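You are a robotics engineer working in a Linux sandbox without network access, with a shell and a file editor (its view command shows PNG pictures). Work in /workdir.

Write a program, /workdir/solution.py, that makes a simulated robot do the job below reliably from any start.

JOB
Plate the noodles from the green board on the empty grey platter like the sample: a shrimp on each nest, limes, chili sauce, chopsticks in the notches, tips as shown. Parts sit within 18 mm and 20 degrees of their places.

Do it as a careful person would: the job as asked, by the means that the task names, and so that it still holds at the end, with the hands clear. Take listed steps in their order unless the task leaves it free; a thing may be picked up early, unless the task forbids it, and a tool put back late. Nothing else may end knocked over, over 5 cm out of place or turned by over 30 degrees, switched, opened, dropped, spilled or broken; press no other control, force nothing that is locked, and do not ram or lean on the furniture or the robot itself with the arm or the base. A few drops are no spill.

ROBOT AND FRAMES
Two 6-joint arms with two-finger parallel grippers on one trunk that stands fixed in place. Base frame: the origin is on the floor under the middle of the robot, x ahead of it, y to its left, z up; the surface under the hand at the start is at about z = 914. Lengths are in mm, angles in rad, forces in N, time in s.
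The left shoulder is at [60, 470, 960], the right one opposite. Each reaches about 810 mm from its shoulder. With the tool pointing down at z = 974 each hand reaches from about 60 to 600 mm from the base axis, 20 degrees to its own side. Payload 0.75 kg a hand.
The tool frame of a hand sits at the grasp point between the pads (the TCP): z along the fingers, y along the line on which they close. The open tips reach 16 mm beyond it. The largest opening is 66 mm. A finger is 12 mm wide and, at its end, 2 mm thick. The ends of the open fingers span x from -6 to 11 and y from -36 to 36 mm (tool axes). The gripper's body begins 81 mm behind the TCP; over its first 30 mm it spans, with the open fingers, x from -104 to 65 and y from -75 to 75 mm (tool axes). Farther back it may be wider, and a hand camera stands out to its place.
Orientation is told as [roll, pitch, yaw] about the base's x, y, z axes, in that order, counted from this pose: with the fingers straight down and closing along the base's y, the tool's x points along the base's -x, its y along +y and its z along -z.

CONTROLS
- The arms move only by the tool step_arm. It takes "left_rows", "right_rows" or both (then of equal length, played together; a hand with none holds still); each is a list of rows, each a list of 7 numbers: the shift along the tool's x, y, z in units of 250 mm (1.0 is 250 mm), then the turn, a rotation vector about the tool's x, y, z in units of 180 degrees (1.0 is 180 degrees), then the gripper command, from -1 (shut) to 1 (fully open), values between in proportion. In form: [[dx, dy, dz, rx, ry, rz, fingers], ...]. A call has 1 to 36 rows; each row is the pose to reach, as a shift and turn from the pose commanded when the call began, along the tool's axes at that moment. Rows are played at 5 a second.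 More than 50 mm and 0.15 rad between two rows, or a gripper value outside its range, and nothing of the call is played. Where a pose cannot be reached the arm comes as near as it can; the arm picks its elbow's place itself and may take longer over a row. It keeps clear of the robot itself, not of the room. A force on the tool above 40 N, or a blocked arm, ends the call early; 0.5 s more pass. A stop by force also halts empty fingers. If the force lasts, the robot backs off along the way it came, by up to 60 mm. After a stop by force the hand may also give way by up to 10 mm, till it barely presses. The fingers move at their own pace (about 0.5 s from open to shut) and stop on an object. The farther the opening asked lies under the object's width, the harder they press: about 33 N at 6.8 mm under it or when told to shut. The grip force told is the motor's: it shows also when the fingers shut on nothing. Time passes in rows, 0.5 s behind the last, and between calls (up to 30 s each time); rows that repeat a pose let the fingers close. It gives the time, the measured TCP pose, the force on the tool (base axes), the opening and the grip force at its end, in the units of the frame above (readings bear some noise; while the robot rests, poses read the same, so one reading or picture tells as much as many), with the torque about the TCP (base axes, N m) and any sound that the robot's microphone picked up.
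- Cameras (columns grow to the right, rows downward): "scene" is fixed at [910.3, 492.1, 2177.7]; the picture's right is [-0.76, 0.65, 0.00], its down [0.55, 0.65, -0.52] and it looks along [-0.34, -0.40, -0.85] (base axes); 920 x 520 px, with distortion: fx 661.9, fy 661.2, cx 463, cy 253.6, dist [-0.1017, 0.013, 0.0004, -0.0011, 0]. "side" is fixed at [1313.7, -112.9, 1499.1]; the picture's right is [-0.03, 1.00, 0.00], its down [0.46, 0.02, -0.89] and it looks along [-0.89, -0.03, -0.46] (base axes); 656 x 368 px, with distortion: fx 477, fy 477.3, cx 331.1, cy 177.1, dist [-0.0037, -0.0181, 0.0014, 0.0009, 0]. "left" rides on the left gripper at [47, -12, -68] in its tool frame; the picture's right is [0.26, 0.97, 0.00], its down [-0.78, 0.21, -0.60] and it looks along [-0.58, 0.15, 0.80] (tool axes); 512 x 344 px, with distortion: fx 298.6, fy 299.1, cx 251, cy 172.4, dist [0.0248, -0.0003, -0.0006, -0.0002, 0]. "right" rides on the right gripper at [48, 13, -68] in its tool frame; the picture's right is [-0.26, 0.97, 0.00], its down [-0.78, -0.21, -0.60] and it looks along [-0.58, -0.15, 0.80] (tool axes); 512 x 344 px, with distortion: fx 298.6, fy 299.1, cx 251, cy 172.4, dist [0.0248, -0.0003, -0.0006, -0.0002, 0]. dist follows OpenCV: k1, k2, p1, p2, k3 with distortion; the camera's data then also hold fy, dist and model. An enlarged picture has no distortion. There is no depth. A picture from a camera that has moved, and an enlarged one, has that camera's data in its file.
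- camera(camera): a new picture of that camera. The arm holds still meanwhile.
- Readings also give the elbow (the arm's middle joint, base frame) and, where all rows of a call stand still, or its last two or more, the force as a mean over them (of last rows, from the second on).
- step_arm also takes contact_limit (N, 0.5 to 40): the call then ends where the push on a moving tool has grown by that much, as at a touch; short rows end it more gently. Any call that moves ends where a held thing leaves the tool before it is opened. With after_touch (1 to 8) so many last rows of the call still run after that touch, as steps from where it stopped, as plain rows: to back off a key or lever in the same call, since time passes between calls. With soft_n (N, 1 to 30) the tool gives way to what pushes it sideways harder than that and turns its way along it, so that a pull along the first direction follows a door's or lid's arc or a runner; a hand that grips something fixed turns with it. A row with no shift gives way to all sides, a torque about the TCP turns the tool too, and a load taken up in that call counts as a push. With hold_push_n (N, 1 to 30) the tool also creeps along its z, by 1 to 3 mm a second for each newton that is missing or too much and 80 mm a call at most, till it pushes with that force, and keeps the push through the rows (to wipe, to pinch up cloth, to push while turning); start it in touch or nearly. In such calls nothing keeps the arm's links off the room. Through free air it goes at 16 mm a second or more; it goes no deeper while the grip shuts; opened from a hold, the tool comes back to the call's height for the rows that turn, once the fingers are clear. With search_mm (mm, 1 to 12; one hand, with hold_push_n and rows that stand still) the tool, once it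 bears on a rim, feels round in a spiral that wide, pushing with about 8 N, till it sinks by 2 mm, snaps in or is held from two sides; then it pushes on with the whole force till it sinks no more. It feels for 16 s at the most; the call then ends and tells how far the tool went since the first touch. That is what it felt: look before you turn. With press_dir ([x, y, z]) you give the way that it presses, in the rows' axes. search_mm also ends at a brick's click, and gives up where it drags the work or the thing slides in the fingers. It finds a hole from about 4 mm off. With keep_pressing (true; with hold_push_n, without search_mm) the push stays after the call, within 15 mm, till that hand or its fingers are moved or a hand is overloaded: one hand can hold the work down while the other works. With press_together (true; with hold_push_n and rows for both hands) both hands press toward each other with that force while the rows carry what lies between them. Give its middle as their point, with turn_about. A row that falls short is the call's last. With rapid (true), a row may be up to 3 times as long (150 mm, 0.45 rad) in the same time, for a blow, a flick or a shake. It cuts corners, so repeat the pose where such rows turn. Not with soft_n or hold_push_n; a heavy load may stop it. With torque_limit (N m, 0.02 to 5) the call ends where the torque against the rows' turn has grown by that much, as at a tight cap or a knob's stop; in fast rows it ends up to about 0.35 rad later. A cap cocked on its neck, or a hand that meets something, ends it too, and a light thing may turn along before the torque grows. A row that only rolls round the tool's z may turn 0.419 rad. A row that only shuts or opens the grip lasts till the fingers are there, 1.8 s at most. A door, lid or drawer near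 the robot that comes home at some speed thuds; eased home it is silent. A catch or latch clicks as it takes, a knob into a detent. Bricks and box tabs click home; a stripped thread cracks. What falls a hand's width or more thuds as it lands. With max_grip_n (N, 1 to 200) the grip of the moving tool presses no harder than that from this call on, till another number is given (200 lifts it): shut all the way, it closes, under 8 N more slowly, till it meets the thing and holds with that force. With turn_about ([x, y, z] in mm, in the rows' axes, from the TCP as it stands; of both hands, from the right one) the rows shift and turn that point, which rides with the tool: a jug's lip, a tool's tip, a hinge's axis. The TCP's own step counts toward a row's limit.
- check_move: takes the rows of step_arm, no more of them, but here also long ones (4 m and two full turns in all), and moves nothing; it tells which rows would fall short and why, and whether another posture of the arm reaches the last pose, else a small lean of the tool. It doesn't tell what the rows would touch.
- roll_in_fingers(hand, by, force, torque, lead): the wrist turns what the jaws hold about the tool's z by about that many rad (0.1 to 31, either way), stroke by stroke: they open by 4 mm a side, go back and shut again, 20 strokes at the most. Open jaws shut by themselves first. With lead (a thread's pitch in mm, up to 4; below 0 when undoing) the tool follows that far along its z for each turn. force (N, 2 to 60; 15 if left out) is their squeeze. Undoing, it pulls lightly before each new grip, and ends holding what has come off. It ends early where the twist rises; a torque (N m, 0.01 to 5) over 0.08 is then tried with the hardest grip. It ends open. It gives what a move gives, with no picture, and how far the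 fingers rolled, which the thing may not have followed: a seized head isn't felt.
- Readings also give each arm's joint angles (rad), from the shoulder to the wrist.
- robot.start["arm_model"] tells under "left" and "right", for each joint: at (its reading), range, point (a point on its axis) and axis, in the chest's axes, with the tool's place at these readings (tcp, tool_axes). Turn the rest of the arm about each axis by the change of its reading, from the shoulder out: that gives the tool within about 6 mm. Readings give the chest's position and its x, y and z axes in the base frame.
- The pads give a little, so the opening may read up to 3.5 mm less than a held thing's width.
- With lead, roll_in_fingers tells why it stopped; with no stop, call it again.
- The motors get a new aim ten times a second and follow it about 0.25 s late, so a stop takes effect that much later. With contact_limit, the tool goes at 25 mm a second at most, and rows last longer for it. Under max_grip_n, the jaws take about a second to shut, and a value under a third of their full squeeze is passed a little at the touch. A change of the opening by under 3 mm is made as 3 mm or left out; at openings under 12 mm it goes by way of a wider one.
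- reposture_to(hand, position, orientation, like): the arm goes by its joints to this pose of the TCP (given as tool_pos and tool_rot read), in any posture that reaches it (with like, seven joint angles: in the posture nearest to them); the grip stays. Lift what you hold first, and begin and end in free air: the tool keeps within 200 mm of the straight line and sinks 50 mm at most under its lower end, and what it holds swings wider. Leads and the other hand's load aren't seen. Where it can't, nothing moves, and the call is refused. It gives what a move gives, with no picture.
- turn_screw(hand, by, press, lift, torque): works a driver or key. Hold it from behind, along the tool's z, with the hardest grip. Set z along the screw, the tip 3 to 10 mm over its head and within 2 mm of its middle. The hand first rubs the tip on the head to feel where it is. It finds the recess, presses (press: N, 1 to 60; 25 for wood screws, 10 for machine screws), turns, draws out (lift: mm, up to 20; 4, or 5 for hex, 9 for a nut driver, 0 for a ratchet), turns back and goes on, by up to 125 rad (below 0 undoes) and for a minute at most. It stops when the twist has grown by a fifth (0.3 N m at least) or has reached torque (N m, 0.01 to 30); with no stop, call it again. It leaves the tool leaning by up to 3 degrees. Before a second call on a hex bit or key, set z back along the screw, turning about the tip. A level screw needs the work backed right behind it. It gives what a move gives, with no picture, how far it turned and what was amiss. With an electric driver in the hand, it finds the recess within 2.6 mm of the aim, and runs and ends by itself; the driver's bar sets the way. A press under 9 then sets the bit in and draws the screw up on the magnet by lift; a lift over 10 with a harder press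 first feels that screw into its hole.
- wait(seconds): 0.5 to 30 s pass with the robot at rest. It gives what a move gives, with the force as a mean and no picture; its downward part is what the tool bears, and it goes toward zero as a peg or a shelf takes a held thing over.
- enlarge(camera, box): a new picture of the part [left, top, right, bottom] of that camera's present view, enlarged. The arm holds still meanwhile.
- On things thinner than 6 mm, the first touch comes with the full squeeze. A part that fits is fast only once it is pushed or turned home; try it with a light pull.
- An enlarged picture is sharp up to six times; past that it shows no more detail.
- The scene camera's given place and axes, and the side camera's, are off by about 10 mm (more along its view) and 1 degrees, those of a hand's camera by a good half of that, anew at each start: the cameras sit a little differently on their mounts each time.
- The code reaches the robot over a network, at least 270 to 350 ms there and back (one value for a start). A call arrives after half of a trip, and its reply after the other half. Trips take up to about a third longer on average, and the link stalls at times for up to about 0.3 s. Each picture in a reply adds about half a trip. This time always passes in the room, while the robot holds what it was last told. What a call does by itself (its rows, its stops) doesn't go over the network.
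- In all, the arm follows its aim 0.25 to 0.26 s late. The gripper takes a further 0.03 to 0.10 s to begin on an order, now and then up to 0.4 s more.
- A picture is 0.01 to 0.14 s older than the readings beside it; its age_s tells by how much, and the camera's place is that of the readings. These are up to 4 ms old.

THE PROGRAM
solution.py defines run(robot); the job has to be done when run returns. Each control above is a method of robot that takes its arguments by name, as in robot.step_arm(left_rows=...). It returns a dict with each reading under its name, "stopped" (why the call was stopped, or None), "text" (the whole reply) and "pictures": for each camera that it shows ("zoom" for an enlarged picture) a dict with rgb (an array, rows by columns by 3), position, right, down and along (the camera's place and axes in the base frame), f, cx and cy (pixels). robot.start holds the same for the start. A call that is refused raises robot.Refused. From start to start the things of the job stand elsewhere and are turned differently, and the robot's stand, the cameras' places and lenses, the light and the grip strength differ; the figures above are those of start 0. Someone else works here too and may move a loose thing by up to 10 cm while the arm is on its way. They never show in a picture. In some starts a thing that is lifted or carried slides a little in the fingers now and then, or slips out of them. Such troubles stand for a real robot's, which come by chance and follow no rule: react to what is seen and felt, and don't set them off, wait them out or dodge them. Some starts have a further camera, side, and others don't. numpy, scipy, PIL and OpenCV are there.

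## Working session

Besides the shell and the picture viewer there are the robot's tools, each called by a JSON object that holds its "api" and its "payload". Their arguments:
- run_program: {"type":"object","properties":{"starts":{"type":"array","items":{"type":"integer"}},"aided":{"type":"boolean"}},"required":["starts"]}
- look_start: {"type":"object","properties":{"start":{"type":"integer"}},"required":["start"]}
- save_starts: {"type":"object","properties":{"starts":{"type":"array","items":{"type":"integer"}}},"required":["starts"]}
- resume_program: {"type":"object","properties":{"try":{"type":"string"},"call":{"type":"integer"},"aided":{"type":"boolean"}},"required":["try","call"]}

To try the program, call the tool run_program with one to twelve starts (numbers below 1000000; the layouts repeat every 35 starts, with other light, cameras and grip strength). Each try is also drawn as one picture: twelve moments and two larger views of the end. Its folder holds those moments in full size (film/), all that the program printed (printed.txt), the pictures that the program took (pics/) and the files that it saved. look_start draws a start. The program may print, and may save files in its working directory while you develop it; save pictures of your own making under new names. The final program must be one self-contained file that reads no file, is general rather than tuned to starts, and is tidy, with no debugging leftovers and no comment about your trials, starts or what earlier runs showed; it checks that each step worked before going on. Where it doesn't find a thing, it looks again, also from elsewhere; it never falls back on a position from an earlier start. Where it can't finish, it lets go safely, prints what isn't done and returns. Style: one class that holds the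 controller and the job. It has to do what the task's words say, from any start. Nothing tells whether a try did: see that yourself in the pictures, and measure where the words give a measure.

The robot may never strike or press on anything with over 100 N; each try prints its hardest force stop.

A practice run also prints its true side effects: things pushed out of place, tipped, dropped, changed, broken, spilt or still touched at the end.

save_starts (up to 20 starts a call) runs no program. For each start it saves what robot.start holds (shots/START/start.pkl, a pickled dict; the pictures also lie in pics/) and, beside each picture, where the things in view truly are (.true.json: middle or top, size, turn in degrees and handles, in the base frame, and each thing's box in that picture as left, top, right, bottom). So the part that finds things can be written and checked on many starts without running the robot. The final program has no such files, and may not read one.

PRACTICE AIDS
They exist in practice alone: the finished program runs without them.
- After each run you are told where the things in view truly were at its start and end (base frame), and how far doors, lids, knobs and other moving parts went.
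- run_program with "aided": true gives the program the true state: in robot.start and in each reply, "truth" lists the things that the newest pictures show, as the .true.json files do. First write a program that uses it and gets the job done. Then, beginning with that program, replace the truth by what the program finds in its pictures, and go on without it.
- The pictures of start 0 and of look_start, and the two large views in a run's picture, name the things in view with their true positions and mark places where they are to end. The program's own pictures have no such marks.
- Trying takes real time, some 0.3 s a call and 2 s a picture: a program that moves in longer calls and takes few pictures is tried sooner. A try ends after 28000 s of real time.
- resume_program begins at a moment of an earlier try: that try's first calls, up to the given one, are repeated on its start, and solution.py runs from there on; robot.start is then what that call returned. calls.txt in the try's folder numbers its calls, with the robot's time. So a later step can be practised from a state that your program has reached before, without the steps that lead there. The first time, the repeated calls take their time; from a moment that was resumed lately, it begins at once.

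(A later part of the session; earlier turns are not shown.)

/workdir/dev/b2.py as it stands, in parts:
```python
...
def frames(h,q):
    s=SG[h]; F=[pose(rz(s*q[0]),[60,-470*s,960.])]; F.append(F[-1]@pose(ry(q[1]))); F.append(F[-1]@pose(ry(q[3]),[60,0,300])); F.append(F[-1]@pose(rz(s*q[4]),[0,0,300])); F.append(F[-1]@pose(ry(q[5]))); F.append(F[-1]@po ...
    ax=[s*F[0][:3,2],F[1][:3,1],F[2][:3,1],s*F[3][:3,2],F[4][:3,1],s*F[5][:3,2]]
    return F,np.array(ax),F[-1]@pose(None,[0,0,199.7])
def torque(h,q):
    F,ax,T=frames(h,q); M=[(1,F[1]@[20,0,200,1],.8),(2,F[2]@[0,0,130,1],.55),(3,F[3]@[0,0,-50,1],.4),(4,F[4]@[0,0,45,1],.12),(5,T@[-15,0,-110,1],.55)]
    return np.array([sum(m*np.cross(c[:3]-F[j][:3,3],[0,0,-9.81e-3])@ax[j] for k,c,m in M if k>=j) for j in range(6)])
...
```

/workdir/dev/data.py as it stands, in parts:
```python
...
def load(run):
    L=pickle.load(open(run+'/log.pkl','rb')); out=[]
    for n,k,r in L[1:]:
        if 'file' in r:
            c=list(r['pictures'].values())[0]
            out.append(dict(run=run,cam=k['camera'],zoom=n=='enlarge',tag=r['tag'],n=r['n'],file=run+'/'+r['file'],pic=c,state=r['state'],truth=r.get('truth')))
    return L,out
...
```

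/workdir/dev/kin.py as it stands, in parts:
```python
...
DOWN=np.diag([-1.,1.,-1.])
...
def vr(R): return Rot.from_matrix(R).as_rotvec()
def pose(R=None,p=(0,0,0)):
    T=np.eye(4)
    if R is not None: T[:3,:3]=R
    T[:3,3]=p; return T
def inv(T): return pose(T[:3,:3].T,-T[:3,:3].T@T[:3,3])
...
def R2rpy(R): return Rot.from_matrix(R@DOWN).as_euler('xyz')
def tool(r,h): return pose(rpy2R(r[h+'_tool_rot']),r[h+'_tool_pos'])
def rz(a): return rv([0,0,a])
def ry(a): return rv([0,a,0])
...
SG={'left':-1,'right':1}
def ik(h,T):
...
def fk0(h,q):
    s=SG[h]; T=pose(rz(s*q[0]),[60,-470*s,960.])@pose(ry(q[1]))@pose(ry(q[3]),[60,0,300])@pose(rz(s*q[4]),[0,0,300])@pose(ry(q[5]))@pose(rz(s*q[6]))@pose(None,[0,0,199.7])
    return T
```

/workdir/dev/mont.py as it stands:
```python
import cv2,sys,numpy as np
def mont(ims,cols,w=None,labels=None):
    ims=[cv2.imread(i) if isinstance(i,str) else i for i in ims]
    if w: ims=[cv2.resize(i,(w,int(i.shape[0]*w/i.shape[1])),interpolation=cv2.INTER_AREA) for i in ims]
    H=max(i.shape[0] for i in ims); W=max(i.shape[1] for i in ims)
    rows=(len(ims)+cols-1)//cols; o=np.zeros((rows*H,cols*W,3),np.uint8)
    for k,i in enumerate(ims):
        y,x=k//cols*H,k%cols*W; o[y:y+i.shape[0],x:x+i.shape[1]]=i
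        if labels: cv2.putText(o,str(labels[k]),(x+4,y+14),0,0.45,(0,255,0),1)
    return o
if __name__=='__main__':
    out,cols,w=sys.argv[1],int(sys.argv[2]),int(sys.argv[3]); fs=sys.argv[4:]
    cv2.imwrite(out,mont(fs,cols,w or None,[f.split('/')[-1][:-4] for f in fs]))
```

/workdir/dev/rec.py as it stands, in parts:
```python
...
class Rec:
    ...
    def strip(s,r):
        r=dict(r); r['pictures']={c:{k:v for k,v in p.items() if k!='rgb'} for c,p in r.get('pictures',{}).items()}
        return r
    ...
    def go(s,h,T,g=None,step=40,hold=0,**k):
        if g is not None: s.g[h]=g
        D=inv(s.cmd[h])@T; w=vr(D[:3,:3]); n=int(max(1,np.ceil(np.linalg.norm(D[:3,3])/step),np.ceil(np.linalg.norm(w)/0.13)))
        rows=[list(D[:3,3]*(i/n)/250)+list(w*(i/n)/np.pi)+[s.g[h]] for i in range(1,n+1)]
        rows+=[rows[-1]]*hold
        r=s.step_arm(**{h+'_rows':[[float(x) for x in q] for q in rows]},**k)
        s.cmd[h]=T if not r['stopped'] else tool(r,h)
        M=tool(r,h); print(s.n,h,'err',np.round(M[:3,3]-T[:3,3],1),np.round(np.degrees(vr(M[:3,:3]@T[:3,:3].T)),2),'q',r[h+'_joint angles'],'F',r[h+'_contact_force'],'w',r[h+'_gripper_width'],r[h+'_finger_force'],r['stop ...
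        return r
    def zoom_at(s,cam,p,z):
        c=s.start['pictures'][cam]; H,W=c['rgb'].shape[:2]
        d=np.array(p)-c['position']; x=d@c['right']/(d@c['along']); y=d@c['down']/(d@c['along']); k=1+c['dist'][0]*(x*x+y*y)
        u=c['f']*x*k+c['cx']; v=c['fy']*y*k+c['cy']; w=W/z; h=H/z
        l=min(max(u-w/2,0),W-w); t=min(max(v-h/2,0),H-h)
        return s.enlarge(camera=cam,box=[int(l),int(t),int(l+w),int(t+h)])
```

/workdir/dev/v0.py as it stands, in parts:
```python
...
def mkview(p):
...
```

View /workdir/dev/a.png

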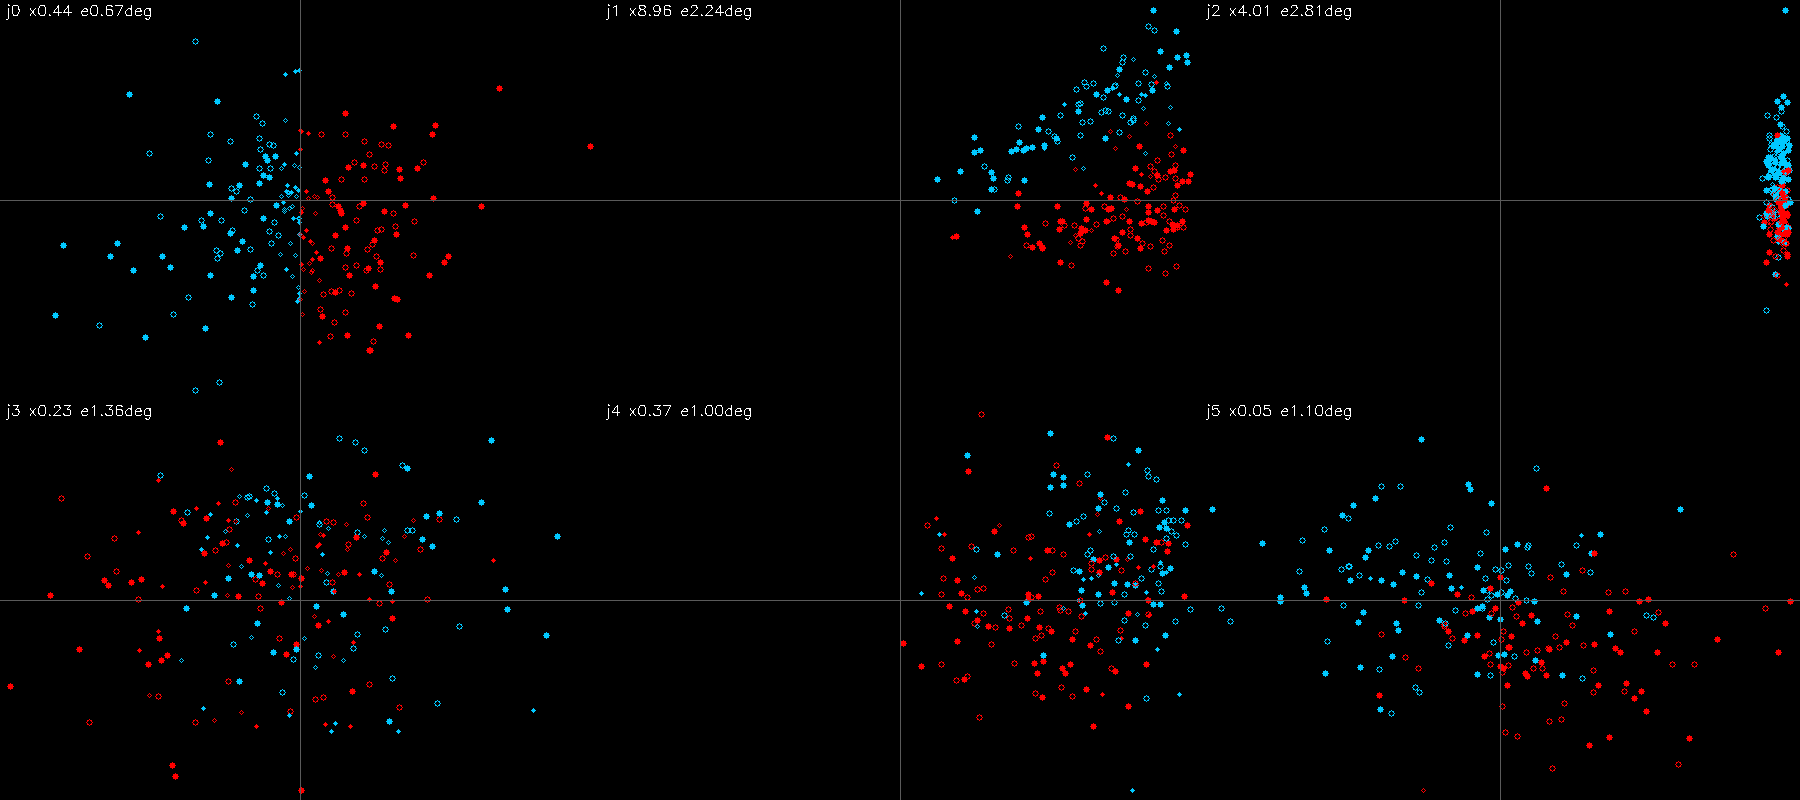

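```bash
cd /workdir; cat > solution.py <<'E'
import sys; sys.path.insert(0,'/workdir/dev')
from rec import *
I=[0,1,3,4,5,6]
def run(robot):
    rng=np.random.default_rng(int(abs(robot.start['pictures']['scene']['position'][0])*10)); log=[]; cmd={}; Q={}
    for h in SG:
        T=pose(rz(0.4*SG[h])@ry(-.3)@DOWN,[520,-250*SG[h],1100]); r=robot.reposture_to(hand=h,position=list(map(float,T[:3,3])),orientation=list(map(float,R2rpy(T[:3,:3])))); cmd[h]=T; Q[h]=ik(h,T)[0]
        if h=='left': print(r['text'][:900])
    def mv(tq,n,tag,hold=0):
        rows={}
        for h in SG:
            W=[]
            for i in range(1,n+1):
                D=inv(cmd[h])@fk0(h,Q[h]+(tq[h]-Q[h])*i/n); W.append([float(x) for x in(*D[:3,3]/250,*vr(D[:3,:3])/np.pi,1)])
            rows[h+'_rows']=W+W[-1:]*hold
        r=robot.step_arm(**rows)
        for h in SG:
            log.append(dict(h=h,tag=tag,q0=Q[h],qc=tq[h],q=ik(h,tool(r,h))[0],n=n,F=r[h+'_contact_force'],t=r['t'],stopped=r['stopped'])); Q[h]=tq[h]; cmd[h]=fk0(h,tq[h])
    mv(dict(Q),1,'still'); mv(dict(Q),10,'still')
    d=np.radians([.15,.25,0,.25,.25,.25,.25])
    for s in [1]*8+[-1]*12+[1]*8: mv({h:Q[h]+s*d for h in SG},1,'stair')
    for k in range(36):
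        tq={}
        for h in SG:
            while True:
                if k%3==0:
                    p=np.array([rng.uniform(300,640),-SG[h]*rng.uniform(160,420),rng.uniform(1080,1140)]); az=np.arctan2(p[1]+470*SG[h],p[0]-60)
                    T=pose(rz(az)@ry(-rng.uniform(0,.7))@rz(rng.uniform(-1,1))@DOWN,p)
                else: T=pose(cmd[h][:3,:3],cmd[h][:3,3]+(rng.normal(size=3)*[6,6,3]+[0,0,-30] if k%3==1 else rng.normal(size=3)*12))
                q=ik(h,T)
                if q is not None and q[1]<592 and q[0][5]<2.1: break
            tq[h]=q[0]
        mv(tq,22 if k%3==0 else 4,'big' if k%3==0 else 'small')
        if k%6==1: mv(dict(Q),5,'still')
    pickle.dump(log,open('log.pkl','wb'))
E
```

```text
(no output)
```

{"api": "run_program", "payload": {"starts": [40,41,42], "aided": true}}

```text
start 40: the program ran to its end; ended at 156 s after 74 calls; force stops 0; side effects: none; picture: runs/008_start40/film.png
truly, at the start (base frame, mm): oblong platter middle [464.0, -143.0, 923.0], turned 31.0 degrees; noodle nest middle [561.0, 360.0, 939.0], turned 73.0 degrees; noodle nest middle [541.0, 226.0, 939.0], turned -96.0 degrees; noodle nest middle [532.0, 138.0, 939.0], turned -96.0 degrees; jumbo shrimp middle [463.0, 158.0, 931.0], turned 39.0 degrees; jumbo shrimp middle [466.0, 252.0, 931.0], turned -26.0 degrees; jumbo shrimp middle [500.0, 65.0, 931.0], turned 38.0 degrees; lime wedge middle [581.0, 58.0, 932.0], turned 117.0 degrees; lime wedge middle [314.0, 155.0, 931.0], turned -149.0 degrees; chili sauce dish middle [417.0, 86.0, 935.0], turned -96.0 degrees; red chopstick middle [411.0, 258.0, 942.0], turned 174.0 degrees; red chopstick middle [375.0, 262.0, 942.0], turned 174.0 degrees; garnish board middle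 [462.0, 217.0, 926.0], turned -96.0 degrees
truly, at the end (base frame, mm): oblong platter middle [464.0, -143.0, 923.0], turned 31.0 degrees; noodle nest middle [561.0, 360.0, 939.0], turned 73.0 degrees; noodle nest middle [541.0, 226.0, 939.0], turned -96.0 degrees; noodle nest middle [532.0, 138.0, 939.0], turned -96.0 degrees; jumbo shrimp middle [463.0, 158.0, 931.0], turned 39.0 degrees; jumbo shrimp middle [466.0, 252.0, 931.0], turned -26.0 degrees; jumbo shrimp middle [500.0, 65.0, 931.0], turned 38.0 degrees; lime wedge middle [581.0, 58.0, 932.0], turned 117.0 degrees; lime wedge middle [314.0, 155.0, 931.0], turned -149.0 degrees; chili sauce dish middle [417.0, 86.0, 935.0], turned -96.0 degrees; red chopstick middle [411.0, 258.0, 942.0], turned 174.0 degrees; red chopstick middle [375.0, 262.0, 942.0], turned 174.0 degrees; garnish board middle [462.0, 217.0, 926.0], turned -96.0 degrees; sample dish middle [465.0, -567.0, 966.0], turned -89.0 degrees
t: 2.3
left_tool_pos: [517.8, 249.5, 1091.3]
left_tool_rot: [0.002, -0.278, -0.405]
left_contact_force: [-5.0, 2.5, -2.0]
left_ft_torque: [0.02, 0.1, -0.05]
left_gripper_width: 66.0
left_finger_force: 0.1
left_joint angles: [0.456, 0.354, 0.0, 1.007, -0.016, 1.504, 0.049]
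left_elbow: [204.0, 400.0, 1221.1]
right_tool_pos: [268.0, -106.9, 1124.9]
right_tool_rot: [-0.012, 0.007, 0.004]
right_contact_force: [-0.7, -0.6, -1.1]
right_ft_torque: [0.03, -0.03, -0.03]
right_gripper_width: 66.0
right_finger_force: 0.0
right_joint angles: [1.051, 0.262, 0.0, 1.002, 0.0, 1.892, 1.047]
right_elbow: [127.0, -353.0, 1233.9]
chest position: [-0.0, 0.0, 959.9]
chest axes: [[1.0, -0.0001, 0.0], [0.0001, 1.0, 0.0], [0.0, 0.0, 1.0]]

start 41: the program ran to its end; ended at 150 s after 74 calls; force stops 0; side effects: none; picture: runs/008_start41/film.png
truly, at the start (base frame, mm): oblong platter middle [521.0, -97.0, 923.0], turned -166.0 degrees; noodle nest middle [590.0, 333.0, 939.0], turned -97.0 degrees; noodle nest middle [579.0, 246.0, 939.0], turned -97.0 degrees; noodle nest middle [360.0, 281.0, 935.0], turned -92.0 degrees; jumbo shrimp middle [631.0, 408.0, 926.0], turned 172.0 degrees; jumbo shrimp middle [504.0, 273.0, 931.0], turned -27.0 degrees; jumbo shrimp middle [495.0, 199.0, 931.0], turned 43.0 degrees; lime wedge middle [595.0, 92.0, 934.0], turned -15.0 degrees; lime wedge middle [582.0, 179.0, 934.0], turned -152.0 degrees; chili sauce dish middle [390.0, 71.0, 932.0], turned 9.0 degrees; red chopstick middle [449.0, 280.0, 942.0], turned 173.0 degrees; red chopstick middle [413.0, 284.0, 942.0], turned 173.0 degrees; garnish board middle [499.0, 238.0, 926.0], turned -97.0 degrees
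truly, at the end (base frame, mm): oblong platter middle [521.0, -97.0, 923.0], turned -166.0 degrees; noodle nest middle [590.0, 333.0, 939.0], turned -97.0 degrees; noodle nest middle [579.0, 246.0, 939.0], turned -97.0 degrees; noodle nest middle [360.0, 281.0, 935.0], turned -92.0 degrees; jumbo shrimp middle [631.0, 408.0, 926.0], turned 172.0 degrees; jumbo shrimp middle [504.0, 273.0, 931.0], turned -27.0 degrees; jumbo shrimp middle [495.0, 199.0, 931.0], turned 43.0 degrees; lime wedge middle [595.0, 92.0, 934.0], turned -15.0 degrees; lime wedge middle [582.0, 179.0, 934.0], turned -152.0 degrees; chili sauce dish middle [390.0, 71.0, 932.0], turned 9.0 degrees; red chopstick middle [449.0, 280.0, 942.0], turned 173.0 degrees; red chopstick middle [413.0, 284.0, 942.0], turned 173.0 degrees; sample dish middle [451.0, -451.0, 966.0], turned -90.0 degrees; garnish board middle [499.0, 238.0, 926.0], turned -97.0 degrees; burner cap middle [920.0, -448.0, 929.0], turned -90.0 degrees
t: 1.5
left_tool_pos: [518.5, 252.6, 1091.5]
left_tool_rot: [0.0, -0.276, -0.396]
left_contact_force: [-6.1, 1.8, -1.7]
left_ft_torque: [0.09, 0.1, 0.05]
left_gripper_width: 66.1
left_finger_force: 0.0
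left_joint angles: [0.449, 0.353, 0.0, 1.009, -0.014, 1.506, 0.049]
left_elbow: [204.0, 401.0, 1221.0]
right_tool_pos: [283.2, -58.1, 1125.6]
right_tool_rot: [-0.014, 0.007, 0.003]
right_contact_force: [-3.7, -7.0, -5.6]
right_ft_torque: [0.11, -0.09, -0.05]
right_gripper_width: 66.1
right_finger_force: 0.1
right_joint angles: [1.075, 0.543, 0.0, 0.545, 0.0, 2.07, 1.07]
right_elbow: [157.9, -288.9, 1186.0]
chest position: [0.0, 0.0, 960.0]
chest axes: [[1.0, 0.0, 0.0], [0.0, 1.0, 0.0], [0.0, 0.0, 1.0]]

start 42: the program ran to its end; ended at 158 s after 74 calls; force stops 0; side effects: none; picture: runs/008_start42/film.png
truly, at the start (base frame, mm): oblong platter middle [456.0, -43.0, 923.0], turned -7.0 degrees; noodle nest middle [553.0, 465.0, 939.0], turned -97.0 degrees; noodle nest middle [521.0, 375.0, 939.0], turned -121.0 degrees; noodle nest middle [585.0, 278.0, 937.0], turned 114.0 degrees; jumbo shrimp middle [322.0, 425.0, 921.0], turned -113.0 degrees; jumbo shrimp middle [293.0, 238.0, 921.0], turned -96.0 degrees; jumbo shrimp middle [317.0, 342.0, 927.0], turned -36.0 degrees; lime wedge middle [545.0, 201.0, 934.0], turned -130.0 degrees; lime wedge middle [466.0, 314.0, 934.0], turned -9.0 degrees; chili sauce dish middle [419.0, 197.0, 933.0], turned 52.0 degrees; red chopstick middle [413.0, 411.0, 942.0], turned 173.0 degrees; red chopstick middle [377.0, 415.0, 942.0], turned 173.0 degrees; sample dish middle [497.0, -434.0, 966.0], turned -104.0 degrees; garnish board middle [464.0, 370.0, 926.0], turned -97.0 degrees
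truly, at the end (base frame, mm): oblong platter middle [456.0, -43.0, 923.0], turned -7.0 degrees; noodle nest middle [553.0, 465.0, 939.0], turned -97.0 degrees; noodle nest middle [521.0, 375.0, 939.0], turned -121.0 degrees; noodle nest middle [585.0, 278.0, 937.0], turned 114.0 degrees; jumbo shrimp middle [322.0, 425.0, 921.0], turned -113.0 degrees; jumbo shrimp middle [293.0, 238.0, 921.0], turned -96.0 degrees; jumbo shrimp middle [317.0, 342.0, 927.0], turned -36.0 degrees; lime wedge middle [545.0, 201.0, 934.0], turned -130.0 degrees; lime wedge middle [466.0, 314.0, 934.0], turned -9.0 degrees; chili sauce dish middle [419.0, 197.0, 933.0], turned 52.0 degrees; red chopstick middle [413.0, 411.0, 942.0], turned 173.0 degrees; red chopstick middle [377.0, 415.0, 942.0], turned 173.0 degrees; garnish board middle [464.0, 370.0, 926.0], turned -97.0 degrees; sample dish middle [497.0, -434.0, 966.0], turned -104.0 degrees; burner cap middle [870.0, -348.0, 929.0], turned -90.0 degrees; burner cap middle [870.0, 248.0, 929.0], turned -90.0 degrees
t: 1.6
left_tool_pos: [518.0, 252.0, 1090.6]
left_tool_rot: [0.0, -0.269, -0.392]
left_contact_force: [-5.1, 2.2, -3.0]
left_ft_torque: [0.04, 0.12, -0.03]
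left_gripper_width: 66.0
left_finger_force: 0.0
left_joint angles: [0.45, 0.36, 0.0, 1.0, -0.016, 1.515, 0.056]
left_elbow: [205.0, 400.1, 1220.0]
right_tool_pos: [300.6, -469.5, 1156.9]
right_tool_rot: [0.001, 0.012, 0.0]
right_contact_force: [0.3, 0.5, 0.1]
right_ft_torque: [-0.01, -0.03, -0.02]
right_gripper_width: 66.0
right_finger_force: 0.1
right_joint angles: [0.0, -0.333, 0.0, 1.587, 0.002, 1.902, 0.002]
right_elbow: [18.1, -470.2, 1263.0]
chest position: [0.1, 0.0, 960.2]
chest axes: [[1.0, 0.0, 0.0], [0.0, 1.0, 0.0], [0.0, 0.0, 1.0]]
```

```bash
cd /workdir/dev; cat > j2.py <<'E'
exec(open('b2.py').read().split("D=[]")[0])
from mont import mont
LG={s:pickle.load(open(f'/workdir/runs/008_start{s}/log.pkl','rb')) for s in(40,41,42)}
ims=[];ims2=[]
for j in range(6):
    im=np.zeros((330,600,3),np.uint8); im2=im.copy(); out=[]
    for ci,(s,L) in enumerate(LG.items()):
        for h in SG:
            R=[r for r in L if r['h']==h and r['tag']=='stair']; e=np.degrees([(r['q']-r['qc'])[I[j]] for r in R]); col=[(0,0,255),(0,255,0),(255,200,0)][ci]
            cv2.polylines(im,[np.c_[20+20*np.arange(len(e)),165-90*e].astype(np.int32)],False,col,1 if h=='left' else 2)
            R=[r for r in L if r['h']==h]; P=[(a,b) for a,b in zip(R,R[1:]) if b['tag'] in('big','small')]
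            e=np.degrees([(b['q']-b['qc'])[I[j]] for a,b in P]); dq=np.degrees([(b['q']-a['q'])[I[j]] for a,b in P]); t=np.array([torque(h,b['q'])[j] for a,b in P]); m=abs(dq)>.1
            A=np.c_[np.ones(len(e)),np.sign(dq),t-t.mean(),np.sign(dq)*(t-t.mean())][m][:,:4 if j in(1,3) else 2]; c=np.linalg.lstsq(A,e[m],rcond=None)[0]; print(j,s,h[0],c,np.std(e[m]-A@c).round(2))
            for a,b in zip(dq,e): cv2.circle(im2,(int(300+60*np.arcsinh(a*2)),int(165-90*b)),2,col,-1)
    for i in(im,im2): cv2.line(i,(0,165),(600,165),(90,90,90)); cv2.line(i,(0,75),(600,75),(50,50,50)); cv2.putText(i,f'j{j}',(5,15),0,.5,(255,255,255))
    ims.append(im); ims2.append(im2)
R=[r for r in LG[40] if r['h']=='left']; print([np.degrees(b['q']-a['q'])[I].round(2) for a,b in zip(R,R[1:]) if b['tag']=='still'][:4])
cv2.imwrite('a.png',mont(ims+ims2,3))
E
python j2.py
```

```text
0 40 l [ 0.04 -0.09] 0.14
0 40 r [-0.   -0.19] 0.15
0 41 l [ 0.03 -0.15] 0.13
0 41 r [ 0.03 -0.18] 0.11
0 42 l [ 0.04 -0.12] 0.11
0 42 r [ 0.  -0.2] 0.09
1 40 l [ 0.95 -0.67  0.1  -0.1 ] 0.19
1 40 r [ 0.86 -0.66  0.16 -0.08] 0.15
1 41 l [ 0.87 -0.58  0.14 -0.07] 0.17
1 41 r [ 0.93 -0.55  0.15 -0.04] 0.25
1 42 l [ 0.83 -0.55  0.15 -0.07] 0.19
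1 42 r [ 0.88 -0.64  0.16 -0.07] 0.26
2 40 l [ 0.62 -0.48] 0.31
2 40 r [ 0.62 -0.42] 0.28
2 41 l [ 0.45 -0.46] 0.21
2 41 r [ 0.45 -0.4 ] 0.2
2 42 l [ 0.45 -0.42] 0.18
2 42 r [ 0.61 -0.47] 0.26
3 40 l [-0.06 -0.04  1.91  2.48] 0.11
3 40 r [-0.13 -0.16  2.56  2.26] 0.19
3 41 l [-0.04 -0.09  0.03  0.72] 0.14
3 41 r [-0.09 -0.1   0.34 -1.55] 0.13
3 42 l [-0.   -0.12 -1.16  1.54] 0.16
3 42 r [-0.02 -0.05 -0.07 -0.62] 0.14
4 40 l [-0.06 -0.26] 0.25
4 40 r [ 0.06 -0.21] 0.21
4 41 l [ 0.13 -0.22] 0.17
4 41 r [ 0.05 -0.23] 0.21
4 42 l [ 0.08 -0.24] 0.13
4 42 r [-0.06 -0.23] 0.24
5 40 l [ 0.02 -0.17] 0.16
5 40 r [ 0.   -0.18] 0.28
5 41 l [ 0.03 -0.16] 0.22
5 41 r [ 0.03 -0.18] 0.16
5 42 l [ 0.05 -0.18] 0.23
5 42 r [ 0.08 -0.1 ] 0.16
[array([-0.01, -0.02,  0.02, -0.  , -0.11, -0.01]), array([-0.  , -0.04,  0.04,  0.  ,  0.  , -0.  ]), array([-0.  , -0.05,  0.07,  0.  , -0.02, -0.  ]), array([-0.  , -0.05,  0.08,  0.  , -0.03, -0.  ])]
```

View /workdir/dev/a.png

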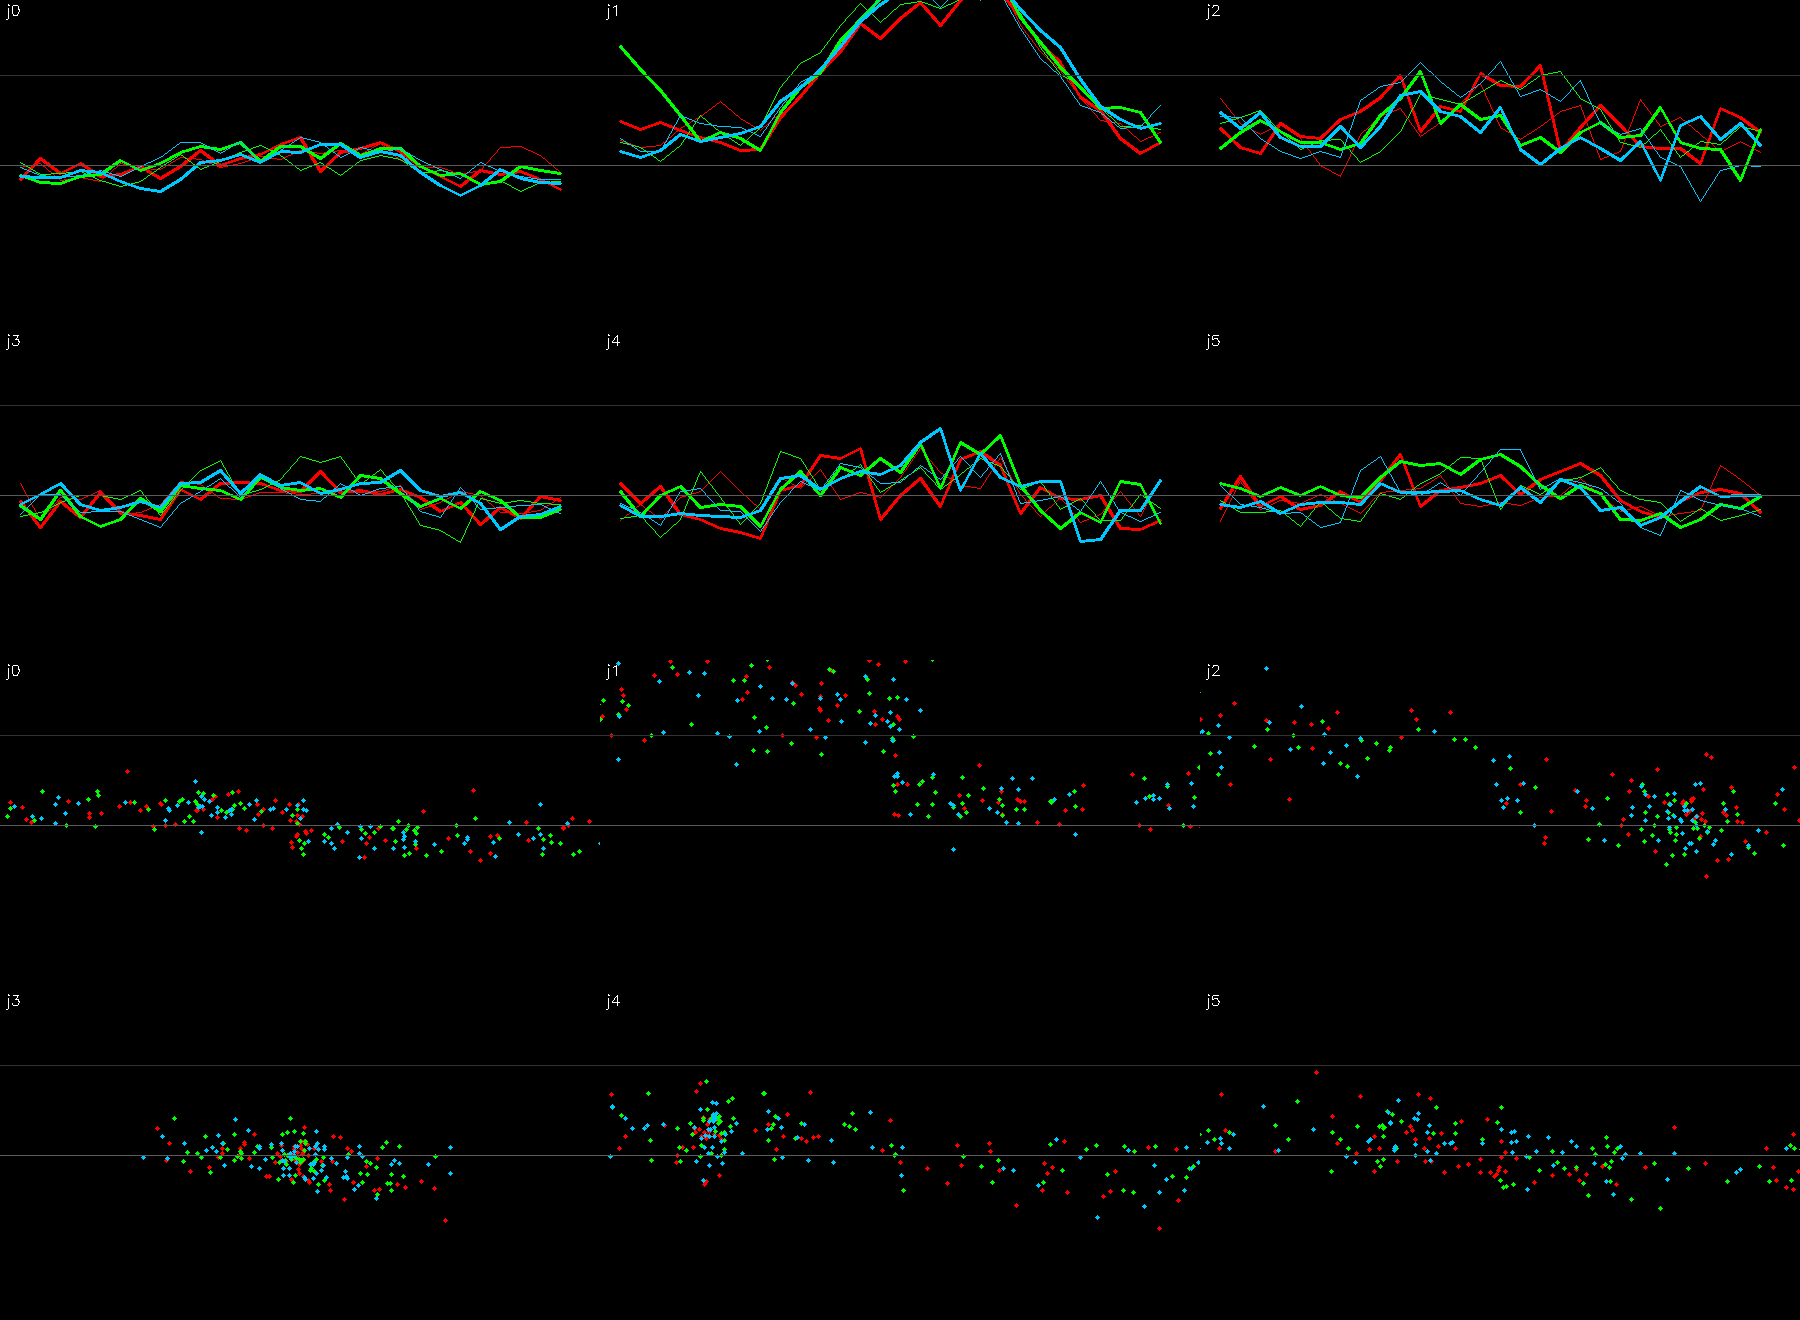

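```bash
cd /workdir/dev; cat > j3.py <<'E'
exec(open('b2.py').read().split("D=[]")[0])
from scipy.optimize import least_squares
LG={s:pickle.load(open(f'/workdir/runs/008_start{s}/log.pkl','rb')) for s in(40,41,42)}
R=[]
for s,L in LG.items():
    for h in SG:
        Q=[r for r in L if r['h']==h]
        for a,b in zip(Q,Q[1:]):
            F,ax,T=frames(h,b['q']); J=np.array([np.r_[np.cross(x,T[:3,3]-f[:3,3]),x] for x,f in zip(ax,F)]).T; az=rz(SG[h]*b['q'][0]); J=np.kron(np.eye(2),az.T)@J
            R.append(NS(s=s,h=h,tag=b['tag'],q0=a['q'][I],q=b['q'][I],qc=b['qc'][I],J=J,reach=np.hypot(*(F[4][:2,3]-F[0][:2,3]))/1000,tau=torque(h,b['q']),F=az.T@b['F']))
g=lambda k:np.array([getattr(r,k) for r in R])
q0,q,qc,J,reach,tag=g('q0'),g('q'),g('qc'),g('J'),g('reach'),g('tag')
def pred(x):
    x=np.radians(x); sag=np.zeros_like(q); band=np.tile(x[:6],(len(q),1)); sag[:,1]=x[6]+x[7]*(reach-.5); band[:,1]+=x[8]*(reach-.5); sag[:,2]=x[9]; sag[:,4]=x[10]
    return np.clip(q0,qc+sag-band,qc+sag+band)
res=lambda x:np.einsum('nij,nj->ni',J,q-pred(x))*[1,1,1,300,300,300]
m=tag!='still'; x=least_squares(lambda x:res(x)[m].ravel(),[.15,.6,.4,.1,.2,.17,.9,1,1,.5,0],loss='soft_l1').x; print(x)
E=res(x)*[1,1,1,57/300,57/300,57/300]
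for t in('stair','small','big','still'): print(t,E[tag==t].mean(0),E[tag==t].std(0))
for t in('stair','small'):
    i=np.where(tag==t)[0]; print(t,'autocorr',[np.corrcoef(E[i,k],E[i-1,k])[0,1].round(2) for k in range(6)])
print(np.corrcoef(E[m].T))
for s in LG:
    for h in SG: k=m&(g('s')==s)&(g('h')==h); print(s,h,E[k].mean(0),E[k].std(0))
F=g('F'); e=np.einsum('nij,nj->ni',J,q-qc); print('F std',F.std(0),abs(F).max(0))
E
python j3.py
```

```text
[0.14 0.83 0.35 0.11 0.15 0.15 1.25 2.52 1.81 0.48 0.06]
stair [ 0.   -0.05  0.06  0.   -0.02 -0.02] [0.54 0.67 1.32 0.11 0.25 0.14]
small [-0.12 -0.02  0.19  0.   -0.01 -0.  ] [0.59 0.58 1.01 0.1  0.17 0.12]
big [ 0.01 -0.1  -0.28  0.01 -0.01 -0.03] [0.81 0.74 0.83 0.13 0.2  0.15]
still [-0.15  0.1   0.2   0.01  0.01  0.01] [0.46 0.55 0.8  0.08 0.14 0.1 ]
stair autocorr [np.float64(0.29), np.float64(0.34), np.float64(0.18), np.float64(0.24), np.float64(0.13), np.float64(0.34)]
small autocorr [np.float64(0.34), np.float64(0.08), np.float64(0.09), np.float64(0.39), np.float64(0.5), np.float64(0.49)]
[[ 1.   -0.03  0.27  0.16 -0.38 -0.09]
 [-0.03  1.    0.02 -0.02 -0.02  0.16]
 [ 0.27  0.02  1.    0.01 -0.72  0.04]
 [ 0.16 -0.02  0.01  1.   -0.05 -0.14]
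 [-0.38 -0.02 -0.72 -0.05  1.    0.03]
 [-0.09  0.16  0.04 -0.14  0.03  1.  ]]
40 left [ 0.17 -0.08 -0.16  0.04 -0.02 -0.03] [0.63 0.81 1.22 0.11 0.22 0.12]
40 right [-0.37 -0.06  0.03 -0.04 -0.   -0.01] [0.65 0.64 1.29 0.1  0.22 0.13]
41 left [-0.13  0.04  0.16  0.    0.01  0.02] [0.55 0.65 1.04 0.14 0.18 0.12]
41 right [ 0.04  0.11  0.15 -0.03 -0.02 -0.02] [0.48 0.58 1.11 0.09 0.22 0.13]
42 left [ 0.03 -0.19  0.06  0.03 -0.01 -0.01] [0.64 0.53 1.06 0.1  0.18 0.15]
42 right [ 0.03 -0.11  0.03  0.01 -0.05 -0.03] [0.62 0.59 1.1  0.1  0.22 0.14]
F std [3.7  0.52 1.88] [9.05 1.63 4.9 ]
```

```bash
cd /workdir/dev
cat > c2.py <<'E'
from shapes0 import *; from mont import mont
out=pickle.load(open('c1.pkl','rb')); rng=np.random.default_rng(0)
def get(k):
    A=np.vstack([o['smp'][k] for o in out if o['cam']=='scene']); B=np.vstack([o['smp'][k] for o in out if o['cam']!='scene'])
    return np.vstack([X[rng.integers(len(X),size=20000)] for X in(A,B) if len(X)])
W,Dh,Sh,Ch=get('wedge'),get('dish'),get('shrimp'),get('chop'); tail=lambda X:(X[:,0]>.25)&(X[:,1]<.8*X[:,0]-.12); skin=lambda X:X[:,1]*.2-X[:,0]>.52
data={'counter':(get('counter'),2,3),'board':(get('board'),1,2),'platter':(get('platter'),2,2),'robot':(get('finger'),1,1),'nest':(get('nest'),2,1),'shrimp':(Sh[~tail(Sh)],2,1),'skin':(W[skin(W)],1,.5),'flesh':(W[~skin(W)],1,.5),
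 'blue':(Dh[Dh[:,0]<-.15],2,.5),'red':(np.vstack([Sh[tail(Sh)],Dh[Dh[:,0]>.1][:8000],Ch[Ch[:,0]>.3][:8000]]),2,1)}
def lp(X,c):
    z=(X-c[1:4])/c[4:7]; r=c[7]; return np.log(c[0]/np.prod(c[4:7])/np.sqrt(1-r*r))-.5*((z[...,0]**2-2*r*z[...,0]*z[...,1]+z[...,1]**2)/(1-r*r)+z[...,2]**2)
TAB=[]
for k,(X,n,pr) in data.items():
    X=X+rng.normal(size=X.shape)*[.008,.012,.08]; best=None
    for rep in range(4):
        C=[np.r_[1/n,X[rng.integers(len(X))],X.std(0)*(1+i),0] for i in range(n)]
        for it in range(40):
            P=np.exp([lp(X,c) for c in C]); tot=P.sum(0)+.02; P/=tot; C=[]
            for p in P:
                m=p@X/p.sum(); S=((X-m).T*p)@(X-m)/p.sum(); s=np.sqrt(np.diag(S)); C.append(np.r_[p.mean(),m,s,S[0,1]/s[0]/s[1]])
        if best is None or np.log(tot).mean()>best[0]: best=(np.log(tot).mean(),C)
    for c in best[1]: c[0]*=pr; TAB.append((k,c)); print(f"    ('{k}', "+', '.join(f'{x:.2f}' if i not in(4,5) else f'{x:.3f}' for i,x in enumerate(c))+'),')
pickle.dump(TAB,open('c2.pkl','wb'))
COL=dict(counter=(90,90,90),board=(0,60,0),platter=(120,60,60),robot=(255,0,255),nest=(0,255,255),shrimp=(0,120,255),skin=(0,200,0),flesh=(150,255,150),blue=(255,120,0),red=(0,0,255))
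ims=[]
for s,tags in((7,['board','sample']),(20,['board']),(28,['board'])):
    L,P=load(f'/workdir/runs/006_start{s}')
    for e in [e for e in P if e['tag'] in tags]+([e for e in P if e['cam']=='left' and not e['zoom']][3:5] if s!=7 else []):
        v=mkview(pic(e)); ref=np.mean([o['ref'] for o in out if o['s']==s and o['cam']==e['cam']],0); F=v.feat*[1,1,2]-ref
        Pp=np.exp([lp(F,c) for k,c in TAB]); Pp/=Pp.sum(0)+.01; im=np.einsum('khw,kc->hwc',Pp,np.array([COL[k] for k,c in TAB],float)).astype(np.uint8); ims.append(im)
        if not e['zoom']: ims[-1]=np.hstack([im[:,30:480],v.rgb[:,30:480,::-1]])
cv2.imwrite('a.png',mont(ims,2))
E
time python c2.py
```

```text
    ('counter', 2.32, 0.00, 0.00, -0.01, 0.012, 0.025, 0.10, 0.52),
    ('counter', 0.65, -0.02, -0.06, 0.02, 0.036, 0.074, 0.22, 0.91),
    ('board', 1.98, -0.40, -0.16, -0.54, 0.032, 0.032, 0.16, -0.00),
    ('platter', 0.57, -0.18, -0.35, -0.44, 0.020, 0.043, 0.30, 0.70),
    ('platter', 1.43, -0.19, -0.38, -0.22, 0.011, 0.019, 0.14, 0.17),
    ('robot', 0.99, -0.08, -0.20, -1.52, 0.048, 0.084, 0.27, 0.74),
    ('nest', 0.70, 0.01, 0.29, -0.04, 0.039, 0.140, 0.18, 0.71),
    ('nest', 0.30, 0.02, 0.39, -0.39, 0.096, 0.185, 0.27, 0.48),
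    ('shrimp', 0.45, 0.19, 0.22, -0.48, 0.120, 0.138, 0.31, 0.70),
    ('shrimp', 0.54, 0.07, 0.11, 0.05, 0.056, 0.074, 0.17, 0.67),
    ('skin', 0.50, -0.57, 0.72, -0.36, 0.071, 0.190, 0.23, -0.35),
    ('flesh', 0.50, -0.27, 0.29, -0.03, 0.063, 0.183, 0.22, -0.10),
    ('blue', 0.37, -0.37, -0.48, -0.55, 0.116, 0.081, 0.25, 0.34),
    ('blue', 0.13, -0.71, -0.50, -0.87, 0.052, 0.058, 0.17, 0.54),
    ('red', 0.66, 0.49, -0.11, -0.66, 0.179, 0.168, 0.29, 0.47),
    ('red', 0.33, 0.82, -0.15, -1.36, 0.159, 0.103, 0.39, 0.37),
real	0m8.216s
user	0m7.731s
sys	0m0.556s
```

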